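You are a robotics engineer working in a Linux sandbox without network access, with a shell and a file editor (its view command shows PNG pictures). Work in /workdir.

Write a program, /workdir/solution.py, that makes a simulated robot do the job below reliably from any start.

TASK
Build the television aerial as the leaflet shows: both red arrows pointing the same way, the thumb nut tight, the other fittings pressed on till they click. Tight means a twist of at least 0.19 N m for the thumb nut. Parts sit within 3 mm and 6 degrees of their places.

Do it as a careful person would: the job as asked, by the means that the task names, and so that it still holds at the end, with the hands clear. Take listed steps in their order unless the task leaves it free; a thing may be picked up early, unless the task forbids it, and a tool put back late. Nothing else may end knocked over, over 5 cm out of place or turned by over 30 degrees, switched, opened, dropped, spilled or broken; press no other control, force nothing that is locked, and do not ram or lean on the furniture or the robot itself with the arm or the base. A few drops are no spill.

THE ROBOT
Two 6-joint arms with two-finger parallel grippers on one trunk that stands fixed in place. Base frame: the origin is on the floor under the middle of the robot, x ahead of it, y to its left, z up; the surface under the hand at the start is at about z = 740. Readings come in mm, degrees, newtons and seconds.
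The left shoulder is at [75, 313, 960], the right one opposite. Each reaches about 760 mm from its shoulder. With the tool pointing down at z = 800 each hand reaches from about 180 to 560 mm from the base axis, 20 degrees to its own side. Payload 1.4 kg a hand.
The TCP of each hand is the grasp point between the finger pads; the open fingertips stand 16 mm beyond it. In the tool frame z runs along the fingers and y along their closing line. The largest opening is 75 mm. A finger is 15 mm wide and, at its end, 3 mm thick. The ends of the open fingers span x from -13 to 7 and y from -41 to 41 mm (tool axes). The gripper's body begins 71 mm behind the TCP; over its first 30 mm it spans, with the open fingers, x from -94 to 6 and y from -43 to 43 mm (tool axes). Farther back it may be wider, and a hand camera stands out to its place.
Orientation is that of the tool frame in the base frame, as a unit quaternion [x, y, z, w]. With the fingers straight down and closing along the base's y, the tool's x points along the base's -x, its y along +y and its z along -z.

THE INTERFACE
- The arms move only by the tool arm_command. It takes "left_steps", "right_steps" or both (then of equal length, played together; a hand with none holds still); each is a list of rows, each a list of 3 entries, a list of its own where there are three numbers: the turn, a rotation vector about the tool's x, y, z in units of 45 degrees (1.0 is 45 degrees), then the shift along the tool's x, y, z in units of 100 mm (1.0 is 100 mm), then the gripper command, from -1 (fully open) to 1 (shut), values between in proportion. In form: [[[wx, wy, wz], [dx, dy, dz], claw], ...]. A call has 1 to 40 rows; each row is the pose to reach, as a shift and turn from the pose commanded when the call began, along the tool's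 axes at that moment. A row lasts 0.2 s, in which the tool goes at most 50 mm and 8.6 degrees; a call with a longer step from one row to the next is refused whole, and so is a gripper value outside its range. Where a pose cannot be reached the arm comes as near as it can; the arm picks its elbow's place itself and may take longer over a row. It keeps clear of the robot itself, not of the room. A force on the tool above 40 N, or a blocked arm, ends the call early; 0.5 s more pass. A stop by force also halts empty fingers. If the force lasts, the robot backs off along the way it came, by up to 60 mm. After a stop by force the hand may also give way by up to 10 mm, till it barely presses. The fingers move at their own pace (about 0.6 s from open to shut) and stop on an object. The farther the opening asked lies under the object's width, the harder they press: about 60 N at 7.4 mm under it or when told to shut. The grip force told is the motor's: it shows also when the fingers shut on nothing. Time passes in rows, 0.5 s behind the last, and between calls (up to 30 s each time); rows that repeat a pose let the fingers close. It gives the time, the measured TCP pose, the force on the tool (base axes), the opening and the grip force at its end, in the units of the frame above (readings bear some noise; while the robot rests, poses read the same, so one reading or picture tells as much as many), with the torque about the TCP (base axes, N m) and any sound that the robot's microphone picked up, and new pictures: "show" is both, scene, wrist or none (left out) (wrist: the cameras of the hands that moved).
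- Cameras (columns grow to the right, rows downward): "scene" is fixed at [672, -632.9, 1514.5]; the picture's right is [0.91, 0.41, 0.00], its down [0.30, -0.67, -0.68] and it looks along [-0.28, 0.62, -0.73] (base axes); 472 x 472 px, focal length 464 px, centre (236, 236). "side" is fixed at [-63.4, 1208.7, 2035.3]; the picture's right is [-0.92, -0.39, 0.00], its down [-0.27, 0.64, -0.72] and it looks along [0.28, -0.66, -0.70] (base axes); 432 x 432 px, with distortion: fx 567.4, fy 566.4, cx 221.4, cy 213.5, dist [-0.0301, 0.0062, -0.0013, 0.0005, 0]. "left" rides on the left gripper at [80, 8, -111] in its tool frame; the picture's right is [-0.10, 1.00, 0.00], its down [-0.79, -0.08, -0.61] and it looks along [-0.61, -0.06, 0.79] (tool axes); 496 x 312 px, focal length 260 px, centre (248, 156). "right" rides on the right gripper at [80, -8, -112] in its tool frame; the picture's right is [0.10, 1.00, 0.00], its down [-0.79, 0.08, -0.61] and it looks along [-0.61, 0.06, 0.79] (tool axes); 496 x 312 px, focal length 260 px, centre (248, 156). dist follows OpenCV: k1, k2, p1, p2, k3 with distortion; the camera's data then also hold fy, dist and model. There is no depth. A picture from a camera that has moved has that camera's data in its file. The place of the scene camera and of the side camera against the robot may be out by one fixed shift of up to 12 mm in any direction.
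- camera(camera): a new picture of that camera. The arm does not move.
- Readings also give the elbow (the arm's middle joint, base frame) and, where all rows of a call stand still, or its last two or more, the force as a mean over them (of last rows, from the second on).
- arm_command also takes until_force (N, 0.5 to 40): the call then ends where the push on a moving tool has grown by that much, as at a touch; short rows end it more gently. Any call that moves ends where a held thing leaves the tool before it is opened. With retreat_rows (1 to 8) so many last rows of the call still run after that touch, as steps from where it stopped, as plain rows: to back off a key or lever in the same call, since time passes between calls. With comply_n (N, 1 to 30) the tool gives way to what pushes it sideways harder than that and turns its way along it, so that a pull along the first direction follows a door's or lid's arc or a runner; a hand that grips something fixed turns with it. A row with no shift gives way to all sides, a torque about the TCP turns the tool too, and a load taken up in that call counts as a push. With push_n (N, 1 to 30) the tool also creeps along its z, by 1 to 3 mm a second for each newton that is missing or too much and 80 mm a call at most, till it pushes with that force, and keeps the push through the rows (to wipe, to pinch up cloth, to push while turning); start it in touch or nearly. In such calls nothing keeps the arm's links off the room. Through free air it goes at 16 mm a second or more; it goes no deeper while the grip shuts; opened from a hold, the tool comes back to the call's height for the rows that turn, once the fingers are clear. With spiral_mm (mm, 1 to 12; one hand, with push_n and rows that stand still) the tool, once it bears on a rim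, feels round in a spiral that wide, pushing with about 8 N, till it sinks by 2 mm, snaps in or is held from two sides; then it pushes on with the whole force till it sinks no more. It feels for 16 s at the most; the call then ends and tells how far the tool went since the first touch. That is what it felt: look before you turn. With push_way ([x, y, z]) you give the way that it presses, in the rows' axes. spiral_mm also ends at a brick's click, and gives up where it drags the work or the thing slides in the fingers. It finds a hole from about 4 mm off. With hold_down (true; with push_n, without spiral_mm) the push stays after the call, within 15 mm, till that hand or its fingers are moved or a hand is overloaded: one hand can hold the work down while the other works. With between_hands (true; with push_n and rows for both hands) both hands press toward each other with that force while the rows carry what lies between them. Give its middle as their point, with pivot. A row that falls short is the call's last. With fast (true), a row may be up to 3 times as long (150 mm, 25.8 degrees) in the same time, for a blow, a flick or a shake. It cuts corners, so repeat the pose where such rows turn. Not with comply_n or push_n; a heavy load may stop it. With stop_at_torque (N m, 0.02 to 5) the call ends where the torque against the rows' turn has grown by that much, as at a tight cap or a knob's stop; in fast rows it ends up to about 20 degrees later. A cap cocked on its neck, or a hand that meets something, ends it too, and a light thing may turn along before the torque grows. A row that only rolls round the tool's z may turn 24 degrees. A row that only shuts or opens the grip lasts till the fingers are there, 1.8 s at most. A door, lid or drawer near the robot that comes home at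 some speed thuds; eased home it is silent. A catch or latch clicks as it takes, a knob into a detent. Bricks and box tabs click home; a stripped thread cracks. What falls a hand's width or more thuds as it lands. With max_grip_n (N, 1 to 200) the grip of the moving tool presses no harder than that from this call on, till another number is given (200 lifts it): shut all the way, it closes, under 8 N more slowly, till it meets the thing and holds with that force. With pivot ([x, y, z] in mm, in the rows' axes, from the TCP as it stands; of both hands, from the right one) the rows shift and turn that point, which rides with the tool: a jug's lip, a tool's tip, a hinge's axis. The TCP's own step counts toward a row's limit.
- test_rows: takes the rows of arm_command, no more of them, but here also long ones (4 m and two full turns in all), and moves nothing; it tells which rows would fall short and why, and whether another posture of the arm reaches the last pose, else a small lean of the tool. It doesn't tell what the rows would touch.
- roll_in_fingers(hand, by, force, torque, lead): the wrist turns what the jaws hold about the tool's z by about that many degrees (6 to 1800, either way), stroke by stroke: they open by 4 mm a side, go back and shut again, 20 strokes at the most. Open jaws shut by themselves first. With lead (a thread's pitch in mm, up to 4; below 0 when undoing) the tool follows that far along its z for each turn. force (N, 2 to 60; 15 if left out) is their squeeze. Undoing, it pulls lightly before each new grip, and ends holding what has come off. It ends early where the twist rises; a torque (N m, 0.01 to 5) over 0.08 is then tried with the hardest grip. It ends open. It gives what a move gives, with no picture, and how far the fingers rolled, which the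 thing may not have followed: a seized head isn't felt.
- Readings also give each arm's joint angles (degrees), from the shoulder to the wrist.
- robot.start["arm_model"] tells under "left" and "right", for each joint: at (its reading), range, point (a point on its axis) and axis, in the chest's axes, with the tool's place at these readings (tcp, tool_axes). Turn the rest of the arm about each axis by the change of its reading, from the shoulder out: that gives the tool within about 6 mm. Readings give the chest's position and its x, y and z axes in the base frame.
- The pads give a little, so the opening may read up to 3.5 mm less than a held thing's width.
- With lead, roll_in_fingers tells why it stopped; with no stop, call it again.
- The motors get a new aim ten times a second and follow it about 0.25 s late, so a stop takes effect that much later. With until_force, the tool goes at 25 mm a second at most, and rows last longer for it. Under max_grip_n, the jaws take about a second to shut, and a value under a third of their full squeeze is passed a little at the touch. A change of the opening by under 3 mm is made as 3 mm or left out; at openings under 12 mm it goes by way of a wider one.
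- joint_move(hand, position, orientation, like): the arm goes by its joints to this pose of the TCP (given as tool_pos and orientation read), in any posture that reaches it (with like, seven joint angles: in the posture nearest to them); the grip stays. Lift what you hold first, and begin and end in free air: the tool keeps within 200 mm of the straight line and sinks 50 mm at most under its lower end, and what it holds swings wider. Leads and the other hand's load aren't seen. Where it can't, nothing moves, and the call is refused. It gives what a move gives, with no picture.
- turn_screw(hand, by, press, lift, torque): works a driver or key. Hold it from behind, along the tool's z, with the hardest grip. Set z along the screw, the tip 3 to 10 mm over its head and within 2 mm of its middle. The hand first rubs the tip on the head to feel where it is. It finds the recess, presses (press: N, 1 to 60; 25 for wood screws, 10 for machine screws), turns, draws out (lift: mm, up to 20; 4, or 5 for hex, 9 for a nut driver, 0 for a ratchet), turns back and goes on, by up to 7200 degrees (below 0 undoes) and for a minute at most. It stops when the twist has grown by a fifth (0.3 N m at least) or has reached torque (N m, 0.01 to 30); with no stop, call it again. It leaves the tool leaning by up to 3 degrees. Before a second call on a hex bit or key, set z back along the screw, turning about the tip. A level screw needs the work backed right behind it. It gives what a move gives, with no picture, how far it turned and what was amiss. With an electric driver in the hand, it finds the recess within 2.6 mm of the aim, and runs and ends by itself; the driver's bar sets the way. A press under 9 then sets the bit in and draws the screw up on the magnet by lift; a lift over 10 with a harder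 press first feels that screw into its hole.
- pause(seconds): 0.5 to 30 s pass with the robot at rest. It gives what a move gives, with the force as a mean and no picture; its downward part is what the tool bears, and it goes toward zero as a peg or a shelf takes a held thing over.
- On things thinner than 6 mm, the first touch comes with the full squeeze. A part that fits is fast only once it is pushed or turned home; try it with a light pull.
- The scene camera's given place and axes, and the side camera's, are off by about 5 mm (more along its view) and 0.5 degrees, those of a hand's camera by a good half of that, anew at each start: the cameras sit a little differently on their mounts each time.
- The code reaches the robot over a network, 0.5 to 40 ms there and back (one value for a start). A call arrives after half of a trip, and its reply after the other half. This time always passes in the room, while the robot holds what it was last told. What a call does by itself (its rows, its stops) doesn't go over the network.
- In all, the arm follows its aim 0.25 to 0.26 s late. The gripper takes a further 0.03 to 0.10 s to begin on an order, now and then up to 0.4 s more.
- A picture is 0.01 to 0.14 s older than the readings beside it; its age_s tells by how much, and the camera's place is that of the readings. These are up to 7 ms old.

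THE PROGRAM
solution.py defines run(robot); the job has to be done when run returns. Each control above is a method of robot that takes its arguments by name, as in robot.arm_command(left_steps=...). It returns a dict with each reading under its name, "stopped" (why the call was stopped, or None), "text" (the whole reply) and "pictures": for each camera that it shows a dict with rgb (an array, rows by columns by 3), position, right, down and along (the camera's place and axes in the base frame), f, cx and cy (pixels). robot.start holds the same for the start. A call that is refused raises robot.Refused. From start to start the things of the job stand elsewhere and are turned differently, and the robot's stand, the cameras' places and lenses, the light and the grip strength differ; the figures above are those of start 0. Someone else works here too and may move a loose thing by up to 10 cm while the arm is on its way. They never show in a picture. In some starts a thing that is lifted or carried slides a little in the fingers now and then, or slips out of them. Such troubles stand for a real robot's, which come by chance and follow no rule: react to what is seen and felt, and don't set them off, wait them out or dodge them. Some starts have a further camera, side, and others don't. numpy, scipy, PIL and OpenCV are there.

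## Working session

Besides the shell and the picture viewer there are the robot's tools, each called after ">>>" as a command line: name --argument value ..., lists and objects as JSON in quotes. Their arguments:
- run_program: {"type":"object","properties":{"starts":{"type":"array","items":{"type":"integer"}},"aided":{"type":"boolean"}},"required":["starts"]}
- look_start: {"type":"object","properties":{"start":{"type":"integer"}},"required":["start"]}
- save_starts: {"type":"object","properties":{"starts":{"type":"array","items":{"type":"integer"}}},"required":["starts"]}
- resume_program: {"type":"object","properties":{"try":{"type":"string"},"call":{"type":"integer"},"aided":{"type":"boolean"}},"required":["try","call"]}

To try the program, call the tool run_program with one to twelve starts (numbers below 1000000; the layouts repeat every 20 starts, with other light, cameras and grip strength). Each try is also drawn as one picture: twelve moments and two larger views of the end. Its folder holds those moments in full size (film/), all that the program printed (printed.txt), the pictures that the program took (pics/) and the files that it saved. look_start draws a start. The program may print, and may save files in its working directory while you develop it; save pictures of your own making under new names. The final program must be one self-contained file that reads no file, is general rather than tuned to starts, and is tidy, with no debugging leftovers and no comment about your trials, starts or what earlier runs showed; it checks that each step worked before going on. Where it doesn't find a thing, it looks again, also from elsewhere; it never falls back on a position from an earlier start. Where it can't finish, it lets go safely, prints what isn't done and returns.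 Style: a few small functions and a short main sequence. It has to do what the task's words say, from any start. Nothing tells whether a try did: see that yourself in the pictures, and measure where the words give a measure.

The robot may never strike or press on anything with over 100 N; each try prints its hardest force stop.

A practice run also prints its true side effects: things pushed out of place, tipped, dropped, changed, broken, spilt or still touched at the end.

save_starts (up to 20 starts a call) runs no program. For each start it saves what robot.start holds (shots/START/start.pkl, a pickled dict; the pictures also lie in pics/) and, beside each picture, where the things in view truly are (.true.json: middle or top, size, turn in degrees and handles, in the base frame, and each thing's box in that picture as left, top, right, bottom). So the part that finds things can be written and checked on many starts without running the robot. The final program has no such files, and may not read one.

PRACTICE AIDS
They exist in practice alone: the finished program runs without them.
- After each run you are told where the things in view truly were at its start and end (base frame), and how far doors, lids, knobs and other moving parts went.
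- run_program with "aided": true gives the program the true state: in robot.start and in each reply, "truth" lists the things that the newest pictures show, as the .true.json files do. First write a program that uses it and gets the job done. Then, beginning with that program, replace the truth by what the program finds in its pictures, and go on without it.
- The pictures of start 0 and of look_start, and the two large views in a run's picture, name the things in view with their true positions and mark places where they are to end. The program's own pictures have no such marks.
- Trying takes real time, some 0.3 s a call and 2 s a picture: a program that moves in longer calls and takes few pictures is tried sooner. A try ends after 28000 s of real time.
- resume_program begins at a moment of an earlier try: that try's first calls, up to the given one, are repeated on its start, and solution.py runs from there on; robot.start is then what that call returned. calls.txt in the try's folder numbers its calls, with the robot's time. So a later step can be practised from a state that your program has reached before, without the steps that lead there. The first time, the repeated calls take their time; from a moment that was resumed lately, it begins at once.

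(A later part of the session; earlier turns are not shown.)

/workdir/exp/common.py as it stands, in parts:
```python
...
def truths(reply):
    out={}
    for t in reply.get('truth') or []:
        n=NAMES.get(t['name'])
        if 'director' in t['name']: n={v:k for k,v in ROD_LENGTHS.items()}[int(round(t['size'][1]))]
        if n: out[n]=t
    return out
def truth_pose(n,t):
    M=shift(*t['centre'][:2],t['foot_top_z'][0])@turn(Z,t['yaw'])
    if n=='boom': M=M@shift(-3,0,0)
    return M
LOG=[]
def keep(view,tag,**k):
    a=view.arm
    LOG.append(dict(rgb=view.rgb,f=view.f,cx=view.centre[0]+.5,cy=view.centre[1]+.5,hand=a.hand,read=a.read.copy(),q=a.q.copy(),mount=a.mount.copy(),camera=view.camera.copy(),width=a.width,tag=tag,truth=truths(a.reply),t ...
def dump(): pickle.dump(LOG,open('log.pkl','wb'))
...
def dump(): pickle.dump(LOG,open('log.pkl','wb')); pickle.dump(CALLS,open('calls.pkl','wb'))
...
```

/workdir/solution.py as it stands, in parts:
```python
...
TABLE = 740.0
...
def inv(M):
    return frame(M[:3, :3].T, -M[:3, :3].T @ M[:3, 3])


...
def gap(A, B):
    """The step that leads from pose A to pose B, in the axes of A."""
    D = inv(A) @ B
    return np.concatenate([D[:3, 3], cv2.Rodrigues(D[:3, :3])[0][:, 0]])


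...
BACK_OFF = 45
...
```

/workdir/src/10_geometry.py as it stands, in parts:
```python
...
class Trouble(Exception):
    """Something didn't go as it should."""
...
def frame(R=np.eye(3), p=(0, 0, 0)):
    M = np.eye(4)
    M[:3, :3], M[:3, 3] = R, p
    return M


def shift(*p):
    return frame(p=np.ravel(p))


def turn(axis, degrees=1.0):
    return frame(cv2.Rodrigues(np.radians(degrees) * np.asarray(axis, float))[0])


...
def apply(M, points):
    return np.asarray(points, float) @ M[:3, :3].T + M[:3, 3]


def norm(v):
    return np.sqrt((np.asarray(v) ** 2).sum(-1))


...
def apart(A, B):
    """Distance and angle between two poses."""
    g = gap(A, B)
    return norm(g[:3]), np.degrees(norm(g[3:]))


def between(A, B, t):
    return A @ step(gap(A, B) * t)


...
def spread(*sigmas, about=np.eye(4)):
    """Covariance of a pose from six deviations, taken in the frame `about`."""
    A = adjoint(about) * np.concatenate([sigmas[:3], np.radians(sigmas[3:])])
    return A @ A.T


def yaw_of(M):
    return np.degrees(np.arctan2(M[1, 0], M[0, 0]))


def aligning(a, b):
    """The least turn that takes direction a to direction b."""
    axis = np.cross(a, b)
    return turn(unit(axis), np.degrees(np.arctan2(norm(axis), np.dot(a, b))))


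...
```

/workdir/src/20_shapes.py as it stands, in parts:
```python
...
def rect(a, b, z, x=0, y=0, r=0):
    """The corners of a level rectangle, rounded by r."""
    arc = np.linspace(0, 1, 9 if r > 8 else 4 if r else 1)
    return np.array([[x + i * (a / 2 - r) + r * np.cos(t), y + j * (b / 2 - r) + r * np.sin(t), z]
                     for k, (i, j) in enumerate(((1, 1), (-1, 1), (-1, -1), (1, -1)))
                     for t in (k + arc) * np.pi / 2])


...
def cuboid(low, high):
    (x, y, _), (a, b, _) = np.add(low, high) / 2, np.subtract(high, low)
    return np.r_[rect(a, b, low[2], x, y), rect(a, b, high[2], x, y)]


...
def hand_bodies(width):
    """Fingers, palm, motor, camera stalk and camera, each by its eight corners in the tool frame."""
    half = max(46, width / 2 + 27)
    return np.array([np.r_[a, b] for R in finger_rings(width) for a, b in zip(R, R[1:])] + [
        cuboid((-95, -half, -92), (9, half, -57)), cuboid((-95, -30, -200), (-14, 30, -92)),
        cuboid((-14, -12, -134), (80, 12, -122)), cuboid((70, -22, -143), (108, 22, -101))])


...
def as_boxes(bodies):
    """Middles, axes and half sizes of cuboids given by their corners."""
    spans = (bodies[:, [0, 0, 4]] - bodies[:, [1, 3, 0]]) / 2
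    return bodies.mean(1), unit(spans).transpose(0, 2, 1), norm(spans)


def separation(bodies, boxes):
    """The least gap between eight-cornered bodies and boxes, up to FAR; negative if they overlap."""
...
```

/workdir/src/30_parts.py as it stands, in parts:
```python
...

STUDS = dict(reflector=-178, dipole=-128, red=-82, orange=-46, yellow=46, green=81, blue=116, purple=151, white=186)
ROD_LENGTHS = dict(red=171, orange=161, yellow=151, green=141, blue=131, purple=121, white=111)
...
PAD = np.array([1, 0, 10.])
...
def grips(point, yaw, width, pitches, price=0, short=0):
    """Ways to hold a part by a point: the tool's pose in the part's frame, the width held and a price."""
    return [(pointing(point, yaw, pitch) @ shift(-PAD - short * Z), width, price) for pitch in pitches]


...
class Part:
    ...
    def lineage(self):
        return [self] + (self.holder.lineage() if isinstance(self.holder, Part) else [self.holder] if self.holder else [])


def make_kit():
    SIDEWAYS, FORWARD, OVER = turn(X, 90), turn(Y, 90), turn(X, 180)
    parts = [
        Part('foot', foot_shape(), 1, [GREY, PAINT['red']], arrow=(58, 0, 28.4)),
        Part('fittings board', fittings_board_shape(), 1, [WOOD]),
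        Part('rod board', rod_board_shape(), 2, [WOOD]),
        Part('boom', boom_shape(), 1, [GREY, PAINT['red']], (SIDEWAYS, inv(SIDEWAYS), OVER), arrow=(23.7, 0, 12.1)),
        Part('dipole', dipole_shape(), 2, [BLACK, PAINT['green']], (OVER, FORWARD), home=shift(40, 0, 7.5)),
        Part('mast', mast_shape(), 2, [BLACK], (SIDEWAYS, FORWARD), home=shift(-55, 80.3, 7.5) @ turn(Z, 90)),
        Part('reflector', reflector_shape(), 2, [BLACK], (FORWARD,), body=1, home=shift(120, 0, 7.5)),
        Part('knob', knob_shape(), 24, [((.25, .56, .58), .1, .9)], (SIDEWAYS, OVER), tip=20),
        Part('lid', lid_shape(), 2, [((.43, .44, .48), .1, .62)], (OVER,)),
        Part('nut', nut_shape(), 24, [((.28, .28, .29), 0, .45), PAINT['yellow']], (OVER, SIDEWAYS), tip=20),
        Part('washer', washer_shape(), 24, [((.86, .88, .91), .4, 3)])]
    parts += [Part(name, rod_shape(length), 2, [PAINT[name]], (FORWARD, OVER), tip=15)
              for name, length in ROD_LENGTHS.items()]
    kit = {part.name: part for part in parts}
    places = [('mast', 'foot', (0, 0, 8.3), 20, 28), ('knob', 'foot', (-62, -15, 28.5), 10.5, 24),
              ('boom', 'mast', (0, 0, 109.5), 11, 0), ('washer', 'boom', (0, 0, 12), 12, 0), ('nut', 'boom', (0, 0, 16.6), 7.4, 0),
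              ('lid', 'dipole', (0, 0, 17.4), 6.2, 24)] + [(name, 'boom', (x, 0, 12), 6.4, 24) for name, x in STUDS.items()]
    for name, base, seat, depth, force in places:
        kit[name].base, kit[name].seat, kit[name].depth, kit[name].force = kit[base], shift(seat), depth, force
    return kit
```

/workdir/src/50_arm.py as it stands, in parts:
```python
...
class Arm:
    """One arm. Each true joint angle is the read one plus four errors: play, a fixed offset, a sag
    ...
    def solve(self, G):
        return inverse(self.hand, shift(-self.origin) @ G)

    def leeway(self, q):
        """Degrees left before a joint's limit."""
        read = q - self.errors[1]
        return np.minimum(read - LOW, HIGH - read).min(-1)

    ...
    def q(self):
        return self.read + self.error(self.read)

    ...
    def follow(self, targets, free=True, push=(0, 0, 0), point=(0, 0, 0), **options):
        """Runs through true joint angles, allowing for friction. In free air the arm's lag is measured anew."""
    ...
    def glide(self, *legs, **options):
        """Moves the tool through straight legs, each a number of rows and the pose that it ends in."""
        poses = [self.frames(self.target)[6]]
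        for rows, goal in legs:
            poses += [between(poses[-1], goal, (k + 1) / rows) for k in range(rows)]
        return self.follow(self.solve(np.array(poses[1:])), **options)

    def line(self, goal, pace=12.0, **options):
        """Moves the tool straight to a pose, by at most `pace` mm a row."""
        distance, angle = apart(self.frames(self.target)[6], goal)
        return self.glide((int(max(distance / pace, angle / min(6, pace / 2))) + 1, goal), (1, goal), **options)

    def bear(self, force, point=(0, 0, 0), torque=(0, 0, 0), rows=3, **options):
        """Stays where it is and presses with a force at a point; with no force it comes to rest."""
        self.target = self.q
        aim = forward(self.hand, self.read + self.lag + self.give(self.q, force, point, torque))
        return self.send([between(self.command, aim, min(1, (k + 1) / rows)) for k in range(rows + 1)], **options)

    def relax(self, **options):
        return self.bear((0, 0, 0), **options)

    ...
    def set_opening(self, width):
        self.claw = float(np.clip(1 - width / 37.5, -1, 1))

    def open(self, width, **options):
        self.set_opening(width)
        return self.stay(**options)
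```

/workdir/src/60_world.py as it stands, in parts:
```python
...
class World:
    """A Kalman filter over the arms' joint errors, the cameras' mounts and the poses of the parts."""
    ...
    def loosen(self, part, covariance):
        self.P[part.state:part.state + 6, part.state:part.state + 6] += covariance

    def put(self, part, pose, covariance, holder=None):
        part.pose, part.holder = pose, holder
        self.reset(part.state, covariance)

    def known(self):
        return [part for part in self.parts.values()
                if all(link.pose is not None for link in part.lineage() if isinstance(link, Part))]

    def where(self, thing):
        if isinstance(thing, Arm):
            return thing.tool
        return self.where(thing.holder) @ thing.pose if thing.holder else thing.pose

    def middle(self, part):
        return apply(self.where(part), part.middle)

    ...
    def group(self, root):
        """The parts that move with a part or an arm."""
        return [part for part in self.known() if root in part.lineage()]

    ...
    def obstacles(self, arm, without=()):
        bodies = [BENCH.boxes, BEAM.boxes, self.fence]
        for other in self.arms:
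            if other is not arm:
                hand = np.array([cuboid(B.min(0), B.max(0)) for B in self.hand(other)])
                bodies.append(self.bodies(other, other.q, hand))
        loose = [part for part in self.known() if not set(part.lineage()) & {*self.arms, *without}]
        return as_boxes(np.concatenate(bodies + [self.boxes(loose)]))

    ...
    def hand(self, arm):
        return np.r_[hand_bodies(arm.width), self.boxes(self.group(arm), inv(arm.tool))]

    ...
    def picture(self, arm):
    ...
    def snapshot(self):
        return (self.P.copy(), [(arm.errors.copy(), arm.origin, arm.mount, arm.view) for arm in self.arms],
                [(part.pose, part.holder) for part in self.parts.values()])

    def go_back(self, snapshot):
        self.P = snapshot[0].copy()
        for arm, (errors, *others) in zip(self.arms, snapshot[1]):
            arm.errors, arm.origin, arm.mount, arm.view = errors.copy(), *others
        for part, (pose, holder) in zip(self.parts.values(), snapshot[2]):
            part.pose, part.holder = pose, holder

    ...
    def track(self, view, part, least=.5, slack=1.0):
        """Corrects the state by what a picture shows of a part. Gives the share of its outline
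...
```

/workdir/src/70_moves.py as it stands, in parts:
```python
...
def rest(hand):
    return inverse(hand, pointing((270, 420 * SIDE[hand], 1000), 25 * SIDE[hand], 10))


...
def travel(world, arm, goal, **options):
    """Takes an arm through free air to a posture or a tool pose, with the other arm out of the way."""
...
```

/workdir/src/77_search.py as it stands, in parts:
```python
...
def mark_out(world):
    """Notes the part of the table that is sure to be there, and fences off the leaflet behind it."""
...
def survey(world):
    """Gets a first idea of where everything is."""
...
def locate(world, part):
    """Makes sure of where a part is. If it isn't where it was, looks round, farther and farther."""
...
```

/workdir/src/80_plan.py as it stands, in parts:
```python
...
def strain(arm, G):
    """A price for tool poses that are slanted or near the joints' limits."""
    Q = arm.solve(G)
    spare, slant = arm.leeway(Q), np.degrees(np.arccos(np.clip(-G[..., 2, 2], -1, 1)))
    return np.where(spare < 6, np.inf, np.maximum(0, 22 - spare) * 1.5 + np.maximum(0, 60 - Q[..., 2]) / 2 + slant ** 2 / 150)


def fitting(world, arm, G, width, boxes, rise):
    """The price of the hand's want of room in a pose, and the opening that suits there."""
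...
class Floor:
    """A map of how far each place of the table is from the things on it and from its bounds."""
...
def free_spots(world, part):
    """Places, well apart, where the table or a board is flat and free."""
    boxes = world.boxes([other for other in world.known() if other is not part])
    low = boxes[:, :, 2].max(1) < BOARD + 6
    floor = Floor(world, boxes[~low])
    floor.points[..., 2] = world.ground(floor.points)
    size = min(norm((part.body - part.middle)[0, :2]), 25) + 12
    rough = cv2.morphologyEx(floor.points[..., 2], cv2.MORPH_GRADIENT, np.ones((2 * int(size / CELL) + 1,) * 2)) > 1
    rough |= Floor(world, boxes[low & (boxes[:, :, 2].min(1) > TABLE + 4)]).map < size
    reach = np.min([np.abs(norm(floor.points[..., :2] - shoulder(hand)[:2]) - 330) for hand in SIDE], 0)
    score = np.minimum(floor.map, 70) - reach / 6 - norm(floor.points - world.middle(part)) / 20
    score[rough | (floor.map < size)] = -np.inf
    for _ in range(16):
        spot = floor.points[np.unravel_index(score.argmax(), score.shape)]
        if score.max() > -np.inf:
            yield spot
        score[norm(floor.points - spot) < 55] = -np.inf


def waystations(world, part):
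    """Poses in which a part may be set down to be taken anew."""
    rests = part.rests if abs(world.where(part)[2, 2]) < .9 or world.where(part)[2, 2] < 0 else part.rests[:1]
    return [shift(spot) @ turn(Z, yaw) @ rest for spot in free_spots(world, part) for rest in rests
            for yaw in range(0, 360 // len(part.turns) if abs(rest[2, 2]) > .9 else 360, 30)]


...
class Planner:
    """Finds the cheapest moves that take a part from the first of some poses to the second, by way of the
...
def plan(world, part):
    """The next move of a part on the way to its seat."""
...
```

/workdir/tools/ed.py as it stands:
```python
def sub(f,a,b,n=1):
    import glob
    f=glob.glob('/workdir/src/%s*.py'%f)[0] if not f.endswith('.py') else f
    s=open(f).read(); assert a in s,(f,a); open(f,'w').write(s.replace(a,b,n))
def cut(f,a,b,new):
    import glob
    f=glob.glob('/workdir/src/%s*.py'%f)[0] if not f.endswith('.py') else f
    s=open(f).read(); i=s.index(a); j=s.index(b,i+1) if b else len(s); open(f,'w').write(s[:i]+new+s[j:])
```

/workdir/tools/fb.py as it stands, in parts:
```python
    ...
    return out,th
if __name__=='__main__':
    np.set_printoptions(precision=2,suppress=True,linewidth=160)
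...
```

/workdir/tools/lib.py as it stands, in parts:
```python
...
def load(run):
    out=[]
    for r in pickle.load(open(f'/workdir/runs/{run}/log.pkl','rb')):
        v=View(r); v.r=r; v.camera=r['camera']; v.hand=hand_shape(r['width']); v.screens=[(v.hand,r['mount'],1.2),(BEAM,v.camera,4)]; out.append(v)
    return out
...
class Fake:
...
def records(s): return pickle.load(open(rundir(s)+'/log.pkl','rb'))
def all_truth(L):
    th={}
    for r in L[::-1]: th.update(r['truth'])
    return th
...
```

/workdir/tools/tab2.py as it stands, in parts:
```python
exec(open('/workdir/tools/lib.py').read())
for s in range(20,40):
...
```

```bash
cd /workdir && cat > src/82_hands.py <<'E'


# ---------------------------------------------------------------- taking and placing

def see(world, arm, *parts, least=.45):
    """Takes in the hand's newest picture, which has to show some parts where they are thought to be."""
    view = picture(world, arm)
    for part in parts:
        quality, n = world.track(view, part, least)
        if n and quality <= least:
            quality, n = world.track(view, part, least + .1, 3)
            if quality <= least + .1:
                raise Astray(part)
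    return view


class Astray(Trouble):
    """A part isn't where it was thought to be."""

    def __init__(self, part):
        super().__init__("the %s isn't where it was" % part.name)
        self.part = part


def grasp(world, arm, part, grip, width, opening):
    """Comes down on a part under the camera's eye and shuts the fingers on it."""
    planned = world.where(part)
    arm.set_opening(opening)
    travel(world, arm, planned @ grip @ shift(0, 0, -BACK_OFF), show=True)
    see(world, arm, *part.lineage()[::-1])
    if apart(planned, world.where(part))[0] > 15:
        raise Astray(part)
    arm.line(world.where(part) @ grip @ shift(0, 0, -16), show=True)
    see(world, arm, *part.lineage()[::-1])
    arm.line(world.where(part) @ grip @ shift(0, 0, -10), 4)
    arm.line(world.where(part) @ grip, 3, free=False)
    arm.open(0)
    if not -4.5 < arm.width - width < 2.5:
        arm.open(opening)
        arm.line(arm.tool @ shift(0, 0, -BACK_OFF), free=False)
        raise Trouble('the fingers have missed the %s' % part.name)


def take_hold(world, arm, part, grip):
    """Books a part as held, centred between the fingers and square to them."""
    pose = inv(arm.tool) @ world.where(part)
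    seen = apply(pose @ grip, PAD)
    pose = shift(seen * [1, 0, 1]) @ aligning(pose[:3, :3] @ grip[:3, 1], Y) @ shift(-seen) @ pose
    world.put(part, pose, spread(1, .3, 1, 1, 2.5, 1, about=inv(pose) @ shift(PAD)), arm)
    arm.load, arm.held = part, arm.width


def see_load(world, arm, *others):
    """Takes in a picture of the held part, which may have slid in the fingers, and of other parts."""
    part = arm.load
    view, pad = see(world, arm, *others), inv(part.pose) @ shift(PAD)
    world.loosen(part, spread(.4, .05, .4, .1, .6, .1, about=pad))
    before, results = world.snapshot(), []
    for favour, slid, swung in ((1.1, 0, 0), (1, 4, 0), (1, 4, 12), (1, 4, -12), (1, 4, 28), (1, 4, -28)):
        world.loosen(part, spread(slid, 0, slid, slid / 4, 2 * slid, slid / 4, about=pad))
        part.pose = part.pose @ pad @ turn(Y, swung) @ inv(pad)
        results.append((favour * world.track(view, part, .4)[0], world.snapshot()))
        world.go_back(before)
        if len(results) > 1 and max(result[0] for result in results) > .7:
            break
    world.go_back(max(results, key=lambda result: result[0])[1])


def pick_up(world, part, leg):
    arm = leg.arm
    grasp(world, arm, part, leg.grip, leg.width, leg.openings[0])
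    take_hold(world, arm, part, leg.grip)
    arm.line(shift(0, 0, 10) @ arm.tool, 4, free=False)
    arm.line(shift(0, 0, 12 + part.depth) @ arm.tool, 10, show=True)
    see_load(world, arm)


def let_go(world, arm, opening, pose, covariance, holder=None):
    """Opens the fingers and draws the hand back."""
    part, arm.load = arm.load, None
    world.put(part, pose, covariance, holder)
    arm.open(opening)
    arm.line(arm.tool @ shift(0, 0, -BACK_OFF), 8, free=False, show=True)


def set_down(world, part, leg):
    """Leaves the held part on the table or a board."""
    arm = leg.arm
    travel(world, arm, shift(0, 0, 25) @ leg.target @ inv(part.pose), show=True)
    see_load(world, arm)
    arm.line(shift(0, 0, 6) @ leg.target @ inv(part.pose), 6)
    arm.line(shift(0, 0, -1.5) @ leg.target @ inv(part.pose), 2, free=False)
    arm.bear(-1.5 * Z, PAD)
    let_go(world, arm, leg.openings[1], leg.settled, spread(2, 2, 1, 1, 1, 3))


def seat_of(world, part):
    """The pose on its seat that is nearest to the one that a part has."""
    now = world.where(part)
    seat = min(world.where(part.base) @ part.seat @ part.turns, key=lambda M: apart(M, now)[1])
    return seat @ turn(Z, yaw_of(inv(seat) @ now)) if len(part.turns) > 2 else seat


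def height(world, part):
    """How far a part stands over its seat."""
    return (inv(world.where(part.base) @ part.seat) @ world.where(part))[2, 3]


def wobble(arm, seat, z, size, rows=24):
    """Presses the held part lightly on a rim and rocks it round till it finds its way in."""
    legs = [(3, shift(0, 0, z))]
    for k in range(rows):
        radius, way = size * min(.25 + k / 12, 1, (rows - k) / 5), np.array([np.cos(k * .8), np.sin(k * .8), 0])
        legs.append((1, shift(radius * way + z * Z) @ turn(np.cross(Z, way), radius * .4)))
    arm.glide(*[(n, seat @ M @ inv(arm.load.pose)) for n, M in legs + [(2, shift(0, 0, z))]], free=False)


def line_up(world, part, target, top):
    """Brings the held part to just over a height above its seat, guided by pictures of both."""
    arm, bases = part.holder, part.base.lineage()[::-1]
    offset = inv(world.where(part.base)) @ target
    travel(world, arm, shift(0, 0, top + 22) @ target @ inv(part.pose), show=True)
    see_load(world, arm, *bases)
    for _ in range(3):
        goal = world.where(part.base) @ offset
        arm.line(goal @ shift(0, 0, top + 5) @ inv(part.pose), 6, show=True)
        see_load(world, arm, *bases)
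        distance, angle = apart(world.where(part.base) @ offset @ shift(0, 0, top + 5), world.where(part))
        if distance < 3 and angle < 2.5:
            break
    seat = world.where(part.base) @ offset
    arm.line(seat @ shift(0, 0, top + 3) @ inv(part.pose), 2)
    return seat


def enter(world, part, seat):
    """Lowers the held part till it is on its way onto the seat."""
    arm = part.holder
    arm.sounds.clear()
    arm.line(seat @ shift(0, 0, part.depth - 4) @ inv(part.pose), 1.2, free=False)
    for size in (3, 6, 6, None):
        if height(world, part) < part.depth - 2:
            break
        if size is None:
            raise Trouble("the %s doesn't go in" % part.name)
        wobble(arm, seat, part.depth - 4, size)
    arm.line(seat @ shift(0, 0, -2.5) @ inv(part.pose), 2, free=False)


def press_home(world, part):
    """Presses harder and harder till the part clicks; a part without a catch is pressed lightly."""
    arm = part.holder
    for force in (8, 11, 13, 15, 17, 19, 22, 26) if part.force else (3, 5):
        if force > max(part.force, 5) or arm.sounds:
            break
        arm.bear(-force * Z, part.pose[:3, 3])
    clicked = bool(arm.sounds)
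    arm.relax()
    return clicked or not part.force


def fit_on(world, part, leg):
    """Puts the held part on its seat, lets go and looks whether it sits."""
    arm = leg.arm
    seat = line_up(world, part, leg.target, part.depth + 14 * (part.name == 'boom'))
    enter(world, part, seat)
    home = press_home(world, part)
    world.loosen(world.parts['foot'], spread(.5, .5, 0, 0, 0, .3))
    if not home:
        raise Trouble("the %s doesn't click" % part.name)
    let_go(world, arm, leg.openings[1], inv(world.where(part.base)) @ seat, spread(.4, .4, 1.5, .7, .7, 1), part.base)
    see(world, arm, *part.lineage()[::-1])
    if height(world, part) > 2.5:
        raise Trouble("the %s doesn't sit" % part.name)
E
cat > src/84_foot.py <<'E'


# ---------------------------------------------------------------- bringing the foot within reach

LIFT = 10.0
FOOT_OUTLINE = np.array([between(shift(a), shift(b), t)[:3, 3] * size for size in (1, .7, .35)
                         for a, b in zip(rect(204, 124, 0, r=32), np.roll(rect(204, 124, 0, r=32), -1, 0))
                         for t in np.arange(0, 1, 9 / max(norm(b - a), 9))])


def standing(places):
    """Poses on the table from rows of x, y and turn."""
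    x, y, yaw = np.moveaxis(places, -1, 0)
    c, s, o = np.cos(np.radians(yaw)), np.sin(np.radians(yaw)), 0 * x
    return np.moveaxis(np.array([[c, -s, o, x], [s, c, o, y], [o, o, o + 1, o + TABLE], [o, o, o, o + 1]]), (0, 1), (-2, -1))


def foot_room(floor, places):
    poses = standing(places)
    return floor.room(FOOT_OUTLINE @ np.swapaxes(poses[..., :3, :3], -1, -2) + poses[..., None, :3, 3]).min(-1)


def foot_price(world, floor, places):
    """How ill some places of the foot suit the steps that are to come."""
    boom = world.parts['boom']
    price = norm((places - (300, 15, 90)) * (1, .8, .8)) + 10 * np.maximum(0, 16 - foot_room(floor, places))
    if not boom.holder:
        ways = np.array([way[0] for way in boom.ways])
        seats = standing(places) @ world.parts['mast'].seat @ boom.seat
        moves = [strain(arm, boom.pose @ ways) + strain(arm, seats[:, None] @ ways) for arm in world.arms]
        price += np.minimum(np.min(moves, (0, 2)), 200)
        price += 10 * np.maximum(0, 30 - norm(apply(standing(places)[0] * 0 + np.eye(4), 0 * places)[:, :1]) * 0 - 30)
    return price


def foot_path(floor, start, goal):
    """Places along which the foot can be slid: straight to a spot with room, round, and straight on."""
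    paths = []
    for x, y, turns in itertools.product(np.arange(-20, 201, 20), np.arange(-120, 121, 20), (0, -1)):
        swing = (goal[2] - start[2]) % 360 + 360 * turns
        via, end = goal[:2] + (x, y), start[2] + swing
        corners = np.array([start, [*via, start[2]], [*via, end], [*goal[:2], end]])
        paths.append(np.concatenate([np.linspace(a, b, 16) for a, b in zip(corners, corners[1:])]))
        if not x and not y:
            paths.append(np.linspace(start, corners[-1], 48))
    paths = np.array(paths)
    room = np.array([foot_room(floor, path) for path in paths])
    need = np.minimum(14, np.minimum(room[:, :1] + np.arange(48), room[:, -1:] + np.arange(48)[::-1]) - 3)
    steps = np.diff(paths, axis=1)
    price = (norm(steps).sum(1) + (np.abs(steps[..., 2]) * paths[:, 1:, 0]).sum(1) / 150
             + 40 * np.maximum(0, need - room).max(1))
    path = paths[price.argmin()]
    along = np.r_[0, np.cumsum(norm(np.diff(path, axis=0) * (1, 1, 2)))]
    return np.transpose([np.interp(np.linspace(0, along[-1], int(along[-1] / 8) + 2), along, column) for column in path.T])


def plan_slide(world, path):
    """The arm and the grip on the mast that take the foot farthest along a path, and how far that is."""
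    foot, mast = world.parts['foot'], world.parts['mast']
    low = [way for z in (48, 70) for yaw, width in ((0, 15.6), (90, 24.6)) for way in grips((0, 0, z), yaw, width, range(40, 81, 10), 15)]
    ways = [(M @ grip, width, price) for grip, width, price in mast.ways + low for M in mast.turns if grip[2, 2] < -.1]
    G = (standing(path) @ mast.pose)[:, None] @ np.array([way[0] for way in ways])
    options = []
    for arm in world.arms:
        prices, jumps = strain(arm, G), np.abs(np.diff(arm.solve(G), axis=0)).max(-1) > 30
        prices[1:][jumps] = np.inf
        prices = np.maximum.accumulate(prices) + [way[2] for way in ways] - 5 * np.arange(len(path))[:, None]
        prices[-1] -= 40
        options += [(prices[:, k].min(), arm, k, prices[:, k].argmin()) for k in range(len(ways))]
    best = (np.inf, None)
    for price, arm, k, end in sorted(options, key=lambda option: option[0]):
        if price >= best[0] or not end:
            continue
        own = as_boxes(mast.shape.boxes)
        if separation(apply(ways[k][0], hand_bodies(ways[k][1] + 7)[REST_OF_HAND]), own) < 1:
            continue
        extra, opening = fitting(world, arm, G[0, k], ways[k][1], world.obstacles(arm, [mast] * (not world.parts['boom'].holder)) if 0 else
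                                 as_boxes(np.r_[world.standing_round(arm, [foot]), world.boxes([p for p in world.group(foot) if p is not mast])]), 0)
        boxes = world.obstacles(arm, [foot])
        if opening:
            for n in [*range(3, end, 3), end]:
                if fitting(world, arm, G[n, k], ways[k][1], boxes, 0)[0] > 20:
                    price, end = price + 5 * (end - n + 3) + 40, n - 3
                    break
        if opening and end > 0 and price + extra < best[0]:
            best = (price + extra, (arm, *ways[k][:2], opening, end))
    return best[1]


def slide_foot(world, path, arm, grip, width, opening):
    """Slides the foot along a path by the mast, with most of its weight on the hand."""
    foot, mast = world.parts['foot'], world.parts['mast']
    grasp(world, arm, mast, grip, width, opening)
    hold, centre = inv(foot.pose) @ arm.tool, apply(inv(arm.tool), world.middle(mast))
    arm.bear(LIFT * Z, centre, rows=5)
    poses = standing(np.r_[path[1:], path[-1:], path[-1:]]) @ inv(standing(path[0])) @ foot.pose
    arm.follow(arm.solve(poses @ hold), free=False, push=LIFT * Z, point=centre)
    arm.bear(-2 * Z, centre, rows=5)
    arm.relax()
    pose = arm.tool @ inv(hold)
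    pose = shift(*pose[:2, 3], foot.pose[2, 3]) @ turn(Z, yaw_of(pose) - yaw_of(foot.pose)) @ frame(foot.pose[:3, :3])
    world.put(foot, pose, spread(5, 5, .7, .3, .3, 3))
    arm.open(opening)
    arm.line(arm.tool @ shift(0, 0, -BACK_OFF), 8, free=False, show=True)
    see(world, arm, foot, mast)


def bring_foot(world):
    """Moves the foot near, and turns it so that each end of the boom comes to the arm that has its parts."""
    foot = world.parts['foot']
    floor = Floor(world, world.boxes([part for part in world.known() if foot not in part.lineage()]), (45, 0))
    places = np.array(list(itertools.product(np.arange(290, 560, 7), np.arange(-60, 150, 10), np.arange(60, 121, 6))), float)
    places = places[foot_room(floor, places) > 10]
    if not len(places):
        return
    prices = foot_price(world, floor, places)
    for _ in range(6):
        here = np.array([*foot.pose[:2, 3], yaw_of(foot.pose)])
        if foot_price(world, floor, here[None])[0] < prices.min() + 45:
            return
        path = foot_path(floor, here, places[prices.argmin()])
        way = plan_slide(world, path)
        if way is None:
            return
        slide_foot(world, path[:way[-1] + 1], *way[:-1])
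E
python - <<'E'
exec(open('/workdir/tools/ed.py').read())
sub('84',"""        price += 10 * np.maximum(0, 30 - norm(apply(standing(places)[0] * 0 + np.eye(4), 0 * places)[:, :1]) * 0 - 30)
""","")
cut('84',"        own = as_boxes(mast.shape.boxes)","        if opening:\n","""        if separation(apply(ways[k][0], hand_bodies(ways[k][1] + 7)[REST_OF_HAND]), as_boxes(mast.shape.boxes)) < 1:
            continue
        boxes = world.obstacles(arm, world.group(foot))
        extra, opening = fitting(world, arm, G[0, k], ways[k][1], world.obstacles(arm, [mast]), 0)
""")
sub('60',"loose = [part for part in self.known() if not set(part.lineage()) & {*self.arms, *without}]","loose = [part for part in self.known() if part not in without and part.holder not in self.arms]")
sub('84',"world.boxes([part for part in world.known() if foot not in part.lineage()]), (45, 0))","boxes, (45, 0))")
sub('84',"    floor = Floor(world, boxes","    boom = world.parts['boom']\n    boxes = world.boxes([part for part in world.known() if foot not in part.lineage()])\n    if not boom.holder:\n        boxes = np.r_[boxes, apply(boom.pose, [cuboid((-40, -22, 0), (40, 22, 9))])]\n    floor = Floor(world, boxes")
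E
cat > src/86_nut.py <<'E'


# ---------------------------------------------------------------- the thumb nut

PITCH = 1.0
TWIST = .33


def stroke(world, arm, nut):
    """The widest turn, clockwise from above, that the hand has room for on the nut: a grip and its two ends."""
    seat, boxes, yaws = world.where(nut.base) @ nut.seat, world.obstacles(arm, [nut]), np.arange(360, -360, -8)
    turned, best = seat @ np.array([turn(Z, yaw) for yaw in yaws]), (0, None, 0, 0)
    for grip, width, price in nut.ways[:5]:
        Q = arm.solve(turned @ grip)
        good = (arm.leeway(Q) > 7) & (np.abs(np.diff(Q, axis=0, prepend=Q[:1])).max(1) < 30)
        good[good] = [world.room(arm, q, hand_bodies(width + 10)[REST_OF_HAND], boxes) > 5 for q in Q[good]]
        run = 0
        for yaw, ok in zip(yaws, good):
            run = (run + 1) * ok
            if run * (1 - abs(grip[0, 2]) * .8) > best[0]:
                best = (run * (1 - abs(grip[0, 2]) * .8), grip, yaw + 8 * (run - 1), yaw)
    return best
E
cat > src/89_job.py <<'E'


# ---------------------------------------------------------------- the job

def put_on(world, part):
    """Takes a part from where it is to its seat, setting it down on the way if one move won't do."""
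    while True:
        locate(world, part)
        leg = plan(world, part)
        pick_up(world, part, leg)
        if leg.settled is None:
            return fit_on(world, part, leg)
        set_down(world, part, leg)
E
cat > exp/dbg.py <<'E'
import time,traceback
W=[None]
def now(): return max(a.reply['t'] for a in W[0].arms)
def say(*a): print('%6.1f'%now(),*a,flush=True)
TH={}
_take=Arm.take
def _tk(self,reply):
    TH.update(truths(reply)); r=_take(self,reply)
    x=[l for l in reply['text'].split('\n') if l.startswith('heard')]
    if W[0] and (reply.get('stopped') or x or 'out of reach' in reply['text']): say('   !',self.hand,reply.get('stopped'),x,'out of reach' in reply['text'],self.force,self.width)
    return r
Arm.take=_tk
def centre(w,p):
    B=p.shape.boxes.reshape(-1,3); return apply(w.where(p),(B.min(0)+B.max(0))/2)
def tru(n):
    t=TH.get(n); return t and 'T(%d %d %d y%d t%d z%d)'%(*t['centre'],t['yaw'],t['tilt'],t['foot_top_z'][0])
def est(w,p):
    if p not in w.known(): return p.name+':none'
    M=w.where(p); return '%s(%d %d %d y%d t%d)'%(p.name,*np.rint(centre(w,p)),round(yaw_of(M)),round(np.degrees(np.arccos(np.clip(M[2,2],-1,1)))))
def wrap(name,after=None,before=None):
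    f=globals()[name]
    def g(*a,**k):
        if before: before(*a,**k)
        t=time.process_time(); r=f(*a,**k); g.cpu=time.process_time()-t
        if after: after(r,*a,**k)
        return r
    globals()[name]=g
QS=[]
_track=World.track
def _tr(self,view,part,*a,**k):
    r=_track(self,view,part,*a,**k); QS.append((part.name[:4],r[0])); return r
World.track=_tr
_pic=World.picture
def _pc(self,arm):
    v=_pic(self,arm); QS.clear(); keep(v,'',poses={p.name:self.where(p) for p in self.known()},white=arm.white); return v
World.picture=_pc
def qs(): return '#%d '%(len(LOG)-1)+' '.join('%s%.2f'%q for q in QS[-9:] if q[1])
def err(w,p): return gap(seat_of(w,p),w.where(p))*D
wrap('survey',lambda r,w:say('survey',*[est(w,p) for p in w.parts.values()]))
wrap('examine',lambda r,w,p:say('examine',r,est(w,p),tru(p.name),'#%d'%(len(LOG)-1)))
wrap('plan',lambda r,w,p:say('plan',p.name,r.arm.hand,'final' if r.settled is None else ('stage',r.target[:3,3],round(r.settled[2,2],1)),r.width,r.openings,r.arm.solve(w.where(p)@r.grip).round(),r.arm.solve(r.target@r.grip).round(),'cpu%.1f'%plan.cpu))
wrap('see',lambda r,w,a,*p,**k:p and say('  see',qs()))
wrap('see_load',lambda r,w,a,*p:say('  load',qs(),gap(a.grip0,a.load.pose)*D,a.width))
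wrap('take_hold',lambda r,w,a,p,g:(setattr(a,'grip0',p.pose),say('  hold',a.width,a.force,gap(inv(g),p.pose)*D)))
wrap('line_up',lambda r,w,p,*a:say('  above',err(w,p)))
wrap('wobble',None,lambda a,*x:say('  wobble from',err(W[0],a.load),a.force))
wrap('enter',lambda r,w,p,*a:say('  entered',err(w,p),p.holder.force))
wrap('press_home',lambda r,w,p:say('  pressed',r,err(w,p)))
wrap('fit_on',lambda r,w,p,l:say('SITS',est(w,p),tru(p.name),err(w,p)))
wrap('slide_foot',lambda r,w,path,a,g,*x:say('slid',a.hand,path[0],path[-1],'slant%d'%np.degrees(np.arccos(-g[2,2])),est(w,w.parts['foot']),tru('foot')))
def save(w,tag=''):
    S=dict(P=w.P,area=w.area,fence=w.fence,tag=tag,TH=TH,arms=[{k:v for k,v in vars(a).items() if k not in('robot','reply','view','load')} for a in w.arms],
           parts={n:(p.pose,p.last,getattr(p.holder,'name',None)) for n,p in w.parts.items()})
    pickle.dump(S,open('state_%.1f.pkl'%now(),'wb')); say('SAVED',tag)
def load_state(w,f):
    S=pickle.load(open(f,'rb')); w.P,w.area,w.fence=S['P'],S['area'],S['fence']; TH.update(S['TH'])
    for a,d in zip(w.arms,S['arms']): vars(a).update(d)
    for n,(pose,last,h) in S['parts'].items(): p=w.parts[n]; p.pose,p.last,p.holder=pose,last,h and w.parts[h]
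    return S['tag']
def restore(robot):
    w=W[0]=World(robot); fs=sorted(glob.glob('/workdir/runs/*/state_%.1f.pkl'%robot.start['t']))
    return w,(load_state(w,fs[-1]) if fs else None)
E
cat > exp/r1.py <<'E'
def run(robot):
    try:
        w,tag=restore(robot); K=w.parts
        steps=[('survey',lambda:survey(w)),('mast',lambda:put_on(w,K['mast'])),('foot',lambda:bring_foot(w)),('knob',lambda:put_on(w,K['knob'])),('boom',lambda:put_on(w,K['boom'])),('foot2',lambda:bring_foot(w)),('washer',lambda:put_on(w,K['washer']))]
        names=[s[0] for s in steps]
        for n,f in steps[names.index(tag)+1 if tag else 0:]: f(); save(w,n)
    except Exception: traceback.print_exc()
    finally: dump()
E
./mk dbg r1 && cat > /tmp/p.py <<'E'
exec(open('/workdir/tools/lib.py').read())
import sys,time
def truth_world(s):
    th=all_truth(records(s)); w=World(Fake(0,s)); K=w.parts
    for a in w.arms: a.read=rest(a.hand); a.errors*=0
    for n,t in th.items():
        M=truth_pose(n,t)
        if t['tilt']:
            M=turn(Z,t['yaw'])@turn(Y,t['tilt'])@shift(-K[n].middle); M=shift(t['centre'])@M
            M[2,3]+=t['foot_top_z'][0]-apply(M,K[n].body)[:,2].min()
        w.put(K[n],M,np.eye(6))
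    w.put(K['fittings board'],shift(*th['mast']['centre'][:2],740)@turn(Z,th['reflector']['yaw'])@shift(55,-80.3,0),np.eye(6))
    up=[n for n in ROD_LENGTHS if n in th and not th[n]['tilt']]; slot=dict(blue=-126,yellow=-84,red=-42,purple=0,green=42,orange=84,white=126)
    n=up[0]; w.put(K['rod board'],shift(*th[n]['centre'][:2],740)@turn(Z,np.median([th[k]['yaw'] for k in up]))@shift(-slot[n],0,0),np.eye(6))
    mark_out(w); return w,th
def slide_foot(world,path,arm,grip,width,opening):
    world.parts['foot'].pose=standing(path[-1]); out.append('%s%d(%d,%d,%d)'%(arm.hand[0].upper(),np.degrees(np.arccos(-grip[2,2])),*path[-1]))
if __name__=='__main__':
  for s in map(int,sys.argv[1:]):
    w,th=truth_world(s); K=w.parts; out=[]; t0=time.time()
    for n in ['mast','foot','knob','boom','foot','washer','nut','dipole','reflector','lid',*ROD_LENGTHS]:
        p=K[n]
        if n=='foot': bring_foot(w); continue
        if p.pose is None: continue
        txt=''
        for k in range(5):
            try: leg=plan(w,p)
            except Trouble: txt+='FAIL'; break
            sl=lambda M:np.degrees(np.arccos(-(M@leg.grip)[2,2]))
            txt+='%s%d>%d%s'%(leg.arm.hand[0].upper(),sl(p.pose),sl(leg.target),'y' if leg.width==20 else '')
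            if leg.settled is None: break
            p.pose=leg.settled; txt+='(%d,%d)'%tuple(p.pose[:2,3])
        p.pose,p.holder=p.seat,p.base; out.append(n[:3]+':'+txt)
    print(s%20,'%ds'%(time.time()-t0),*out,flush=True)
E
./par /tmp/p.py 20 21 23 24
```

```text
0 2s mas:R10>10 R20(430,20,72) kno:R13>19 boo:L10>10 L10(374,10,90) was:R8>8 nut:R10>10 dip:R0>0 ref:R20>20 lid:R0>0 red:L20>20 ora:L10>10 yel:L10>10 gre:L32>32y(505,271)L33>57y blu:L0>0 pur:L0>0 whi:FAIL
3 2s mas:R0>0 kno:R10>10 boo:R0>0 R0(297,10,90) was:R0>0 nut:R0>0 dip:R0>0 ref:R10>10 lid:R0>0 red:L10>10 ora:L10>10 yel:FAIL gre:L0>0 blu:L0>0 pur:L0>0 whi:L0>0
1 2s mas:L40>40 kno:L20>20 boo:L10>10 L20(430,10,90) was:R8>8 nut:R20>20 dip:R10>10 ref:R29>29 lid:R10>10 red:L41>33y(519,306)L29>29 ora:L29>29y yel:L10>10 gre:L10>10 blu:L10>10 pur:L10>10 whi:FAIL
4 3s mas:R10>10 L0(346,20,-294) kno:R10>10 boo:L10>10 L0(297,10,90) was:R0>0 nut:R0>0 dip:R0>0 ref:R10>10 lid:FAIL red:FAIL ora:L10>10 yel:L32>42y(386,257)L10>10 gre:L32>32y(390,309)L33>57y blu:L0>0 pur:L0>0 whi:L32>32y(254,441)L42>48y
```

```bash
cd /workdir && cat > /tmp/q.py <<'E'
exec(open('/tmp/p.py').read().split("if __name__")[0])
def why(s,name):
    global out
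    w,th=truth_world(s); K=w.parts; out=[]
    for n in ['mast','foot','knob','boom','foot','washer','nut','dipole','reflector','lid',*ROD_LENGTHS]:
        p=K[n]
        if n=='foot': bring_foot(w); continue
        if n==name: break
        p.pose,p.holder=p.seat,p.base
    P=Planner(w,p,[w.where(p),w.where(p.base)@p.seat]+waystations(w,p)); print(s,name,p.pose[:3,3],p.pose[:3,2],P.prices.shape)
    for side,pose in ((0,0),(1,1)):
      for arm,o,k in np.argwhere(P.prices[side,pose]<1e3):
        a=w.arms[arm]; G=P.poses[pose,o]@P.grips[k]; wd=P.ways[k][1]; Q=a.solve(np.array([G,G@shift(0,0,-45),shift(0,0,26)@G])); h=hand_bodies(wd+7)
        if (side==0)==(name!='lid') and (wd==20 or name=='lid') and a.hand==('right' if name=='lid' else 'left'): print('  ',side,a.hand,wd,G[:3,2],round(P.prices[side,pose,arm,o,k]),fitting(w,a,G,wd,P.boxes[arm],26),'lee%.0f'%a.leeway(Q).min(),np.array([separation(apply(G,h[[i]]),P.boxes[arm]) for i in range(10)]).round())
    print(P.solve()[1],len(P.openings))
for s,n in ((20,'white'),(23,'yellow'),(24,'red'),(24,'lid')): why(s,n)
E
python /tmp/q.py
```

```text
20 white [583.55 419.2  742.69] [0.95 0.07 0.29] (2, 386, 2, 6, 31)
inf 0
23 yellow [268.82 297.92 755.  ] [-0.98  0.17  0.  ] (2, 386, 2, 6, 31)
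   0 left 20 [-0.54  0.09 -0.84] 7 (inf, None) lee19 [ 8.  9.  5.  8. 10.  5. -1. 30. 40. 40.]
   0 left 20 [-0.66  0.12 -0.74] 16 (inf, None) lee9 [  7.  -2.   2.   7.   7.   2. -12.  17.  40.  40.]
inf 2
24 red [294.07 472.75 755.  ] [0.99 0.1  0.  ] (2, 386, 2, 6, 31)
   0 left 20 [-0.54 -0.06 -0.84] 22 (inf, None) lee1 [ 8. 15. 11. -1.  2.  5.  4. 36. 40. 40.]
   0 left 20 [ 0.54  0.06 -0.84] 7 (inf, None) lee25 [ 8. 19. 40.  8. 19. 40. 40. 40.  7. -6.]
   0 left 20 [ 0.67  0.07 -0.74] 16 (inf, None) lee17 [ 6. 18. 36.  6. 15. 36. 40. 40.  5. -7.]
   0 left 20 [ 0.76  0.08 -0.64] 30 (inf, None) lee10 [ 5. 16. 29.  5. 11. 29. 35. 40.  5. -8.]
inf 4
24 lid [ 322. -190.  748.] [0. 0. 1.] (2, 98, 2, 2, 14)
   1 right 47.8 [-0.   -0.34 -0.94] 17 (inf, None) lee2 [ 3. 20. 40.  3. 20. 40. 40. 40. 40. 40.]
   1 right 47.8 [-0.   -0.17 -0.98] 4 (0.0, 63.8) lee10 [ 3. 23. 40.  3. 23. 40. 40. 40. 40. 40.]
   1 right 47.8 [ 0.  0. -1.] 0 (0.0, 63.8) lee17 [ 3. 27. 39.  3. 27. 39. 37. 40. 40. 40.]
   1 right 47.8 [ 0.    0.17 -0.98] 1 (0.0, 63.8) lee23 [ 3. 25. 33.  3. 25. 33. 25. 40. 40. 34.]
   1 right 47.8 [ 0.    0.34 -0.94] 3 (np.float64(5.446992077765309), 63.8) lee29 [ 3. 23. 22.  3. 23. 22. 11. 34. 40. 40.]
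   1 right 47.8 [ 0.    0.5  -0.87] 6 (inf, None) lee34 [ 3. 17. 11.  3. 17. 11. -3. 28. 40. 40.]
   1 right 47.8 [ 0.    0.64 -0.77] 11 (inf, None) lee38 [  3.  13.  -0.   3.  13.  -0. -17.  20.  40.  40.]
   1 right 35.7 [-0.34  0.   -0.94] 24 (inf, None) lee-3 [ 3. 18. 40.  3.  6.  1. -0. 19. 40. 40.]
   1 right 35.7 [-0.17  0.   -0.98] 8 (inf, None) lee7 [ 3. 22. 40.  3.  3. -2. -1. 34. 40. 40.]
   1 right 35.7 [ 0. -0. -1.] 0 (inf, None) lee16 [ 3. 27. 40.  3.  3. -2. -1. 34. 40. 40.]
   1 right 35.7 [ 0.17 -0.   -0.98] 1 (inf, None) lee25 [ 3. 25. 40.  3.  3. -2. -1. 35. 40. 40.]
   1 right 35.7 [ 0.34 -0.   -0.94] 3 (inf, None) lee33 [ 3. 23. 40.  3.  3. -1.  0. 35. 40. 28.]
   1 right 35.7 [ 0.5  -0.   -0.87] 6 (inf, None) lee41 [ 3. 21. 40.  3.  3. -0.  4. 39. 36. 26.]
   1 right 35.7 [ 0.64 -0.   -0.77] 11 (inf, None) lee39 [ 3. 18. 40.  3.  3.  1. -0. 38. 36. 26.]
   1 right 47.8 [ 0.    0.34 -0.94] 23 (inf, None) lee8 [  3. -10.  -8.   3. -10.  -8. -16.  19.  40.  40.]
inf 22
```

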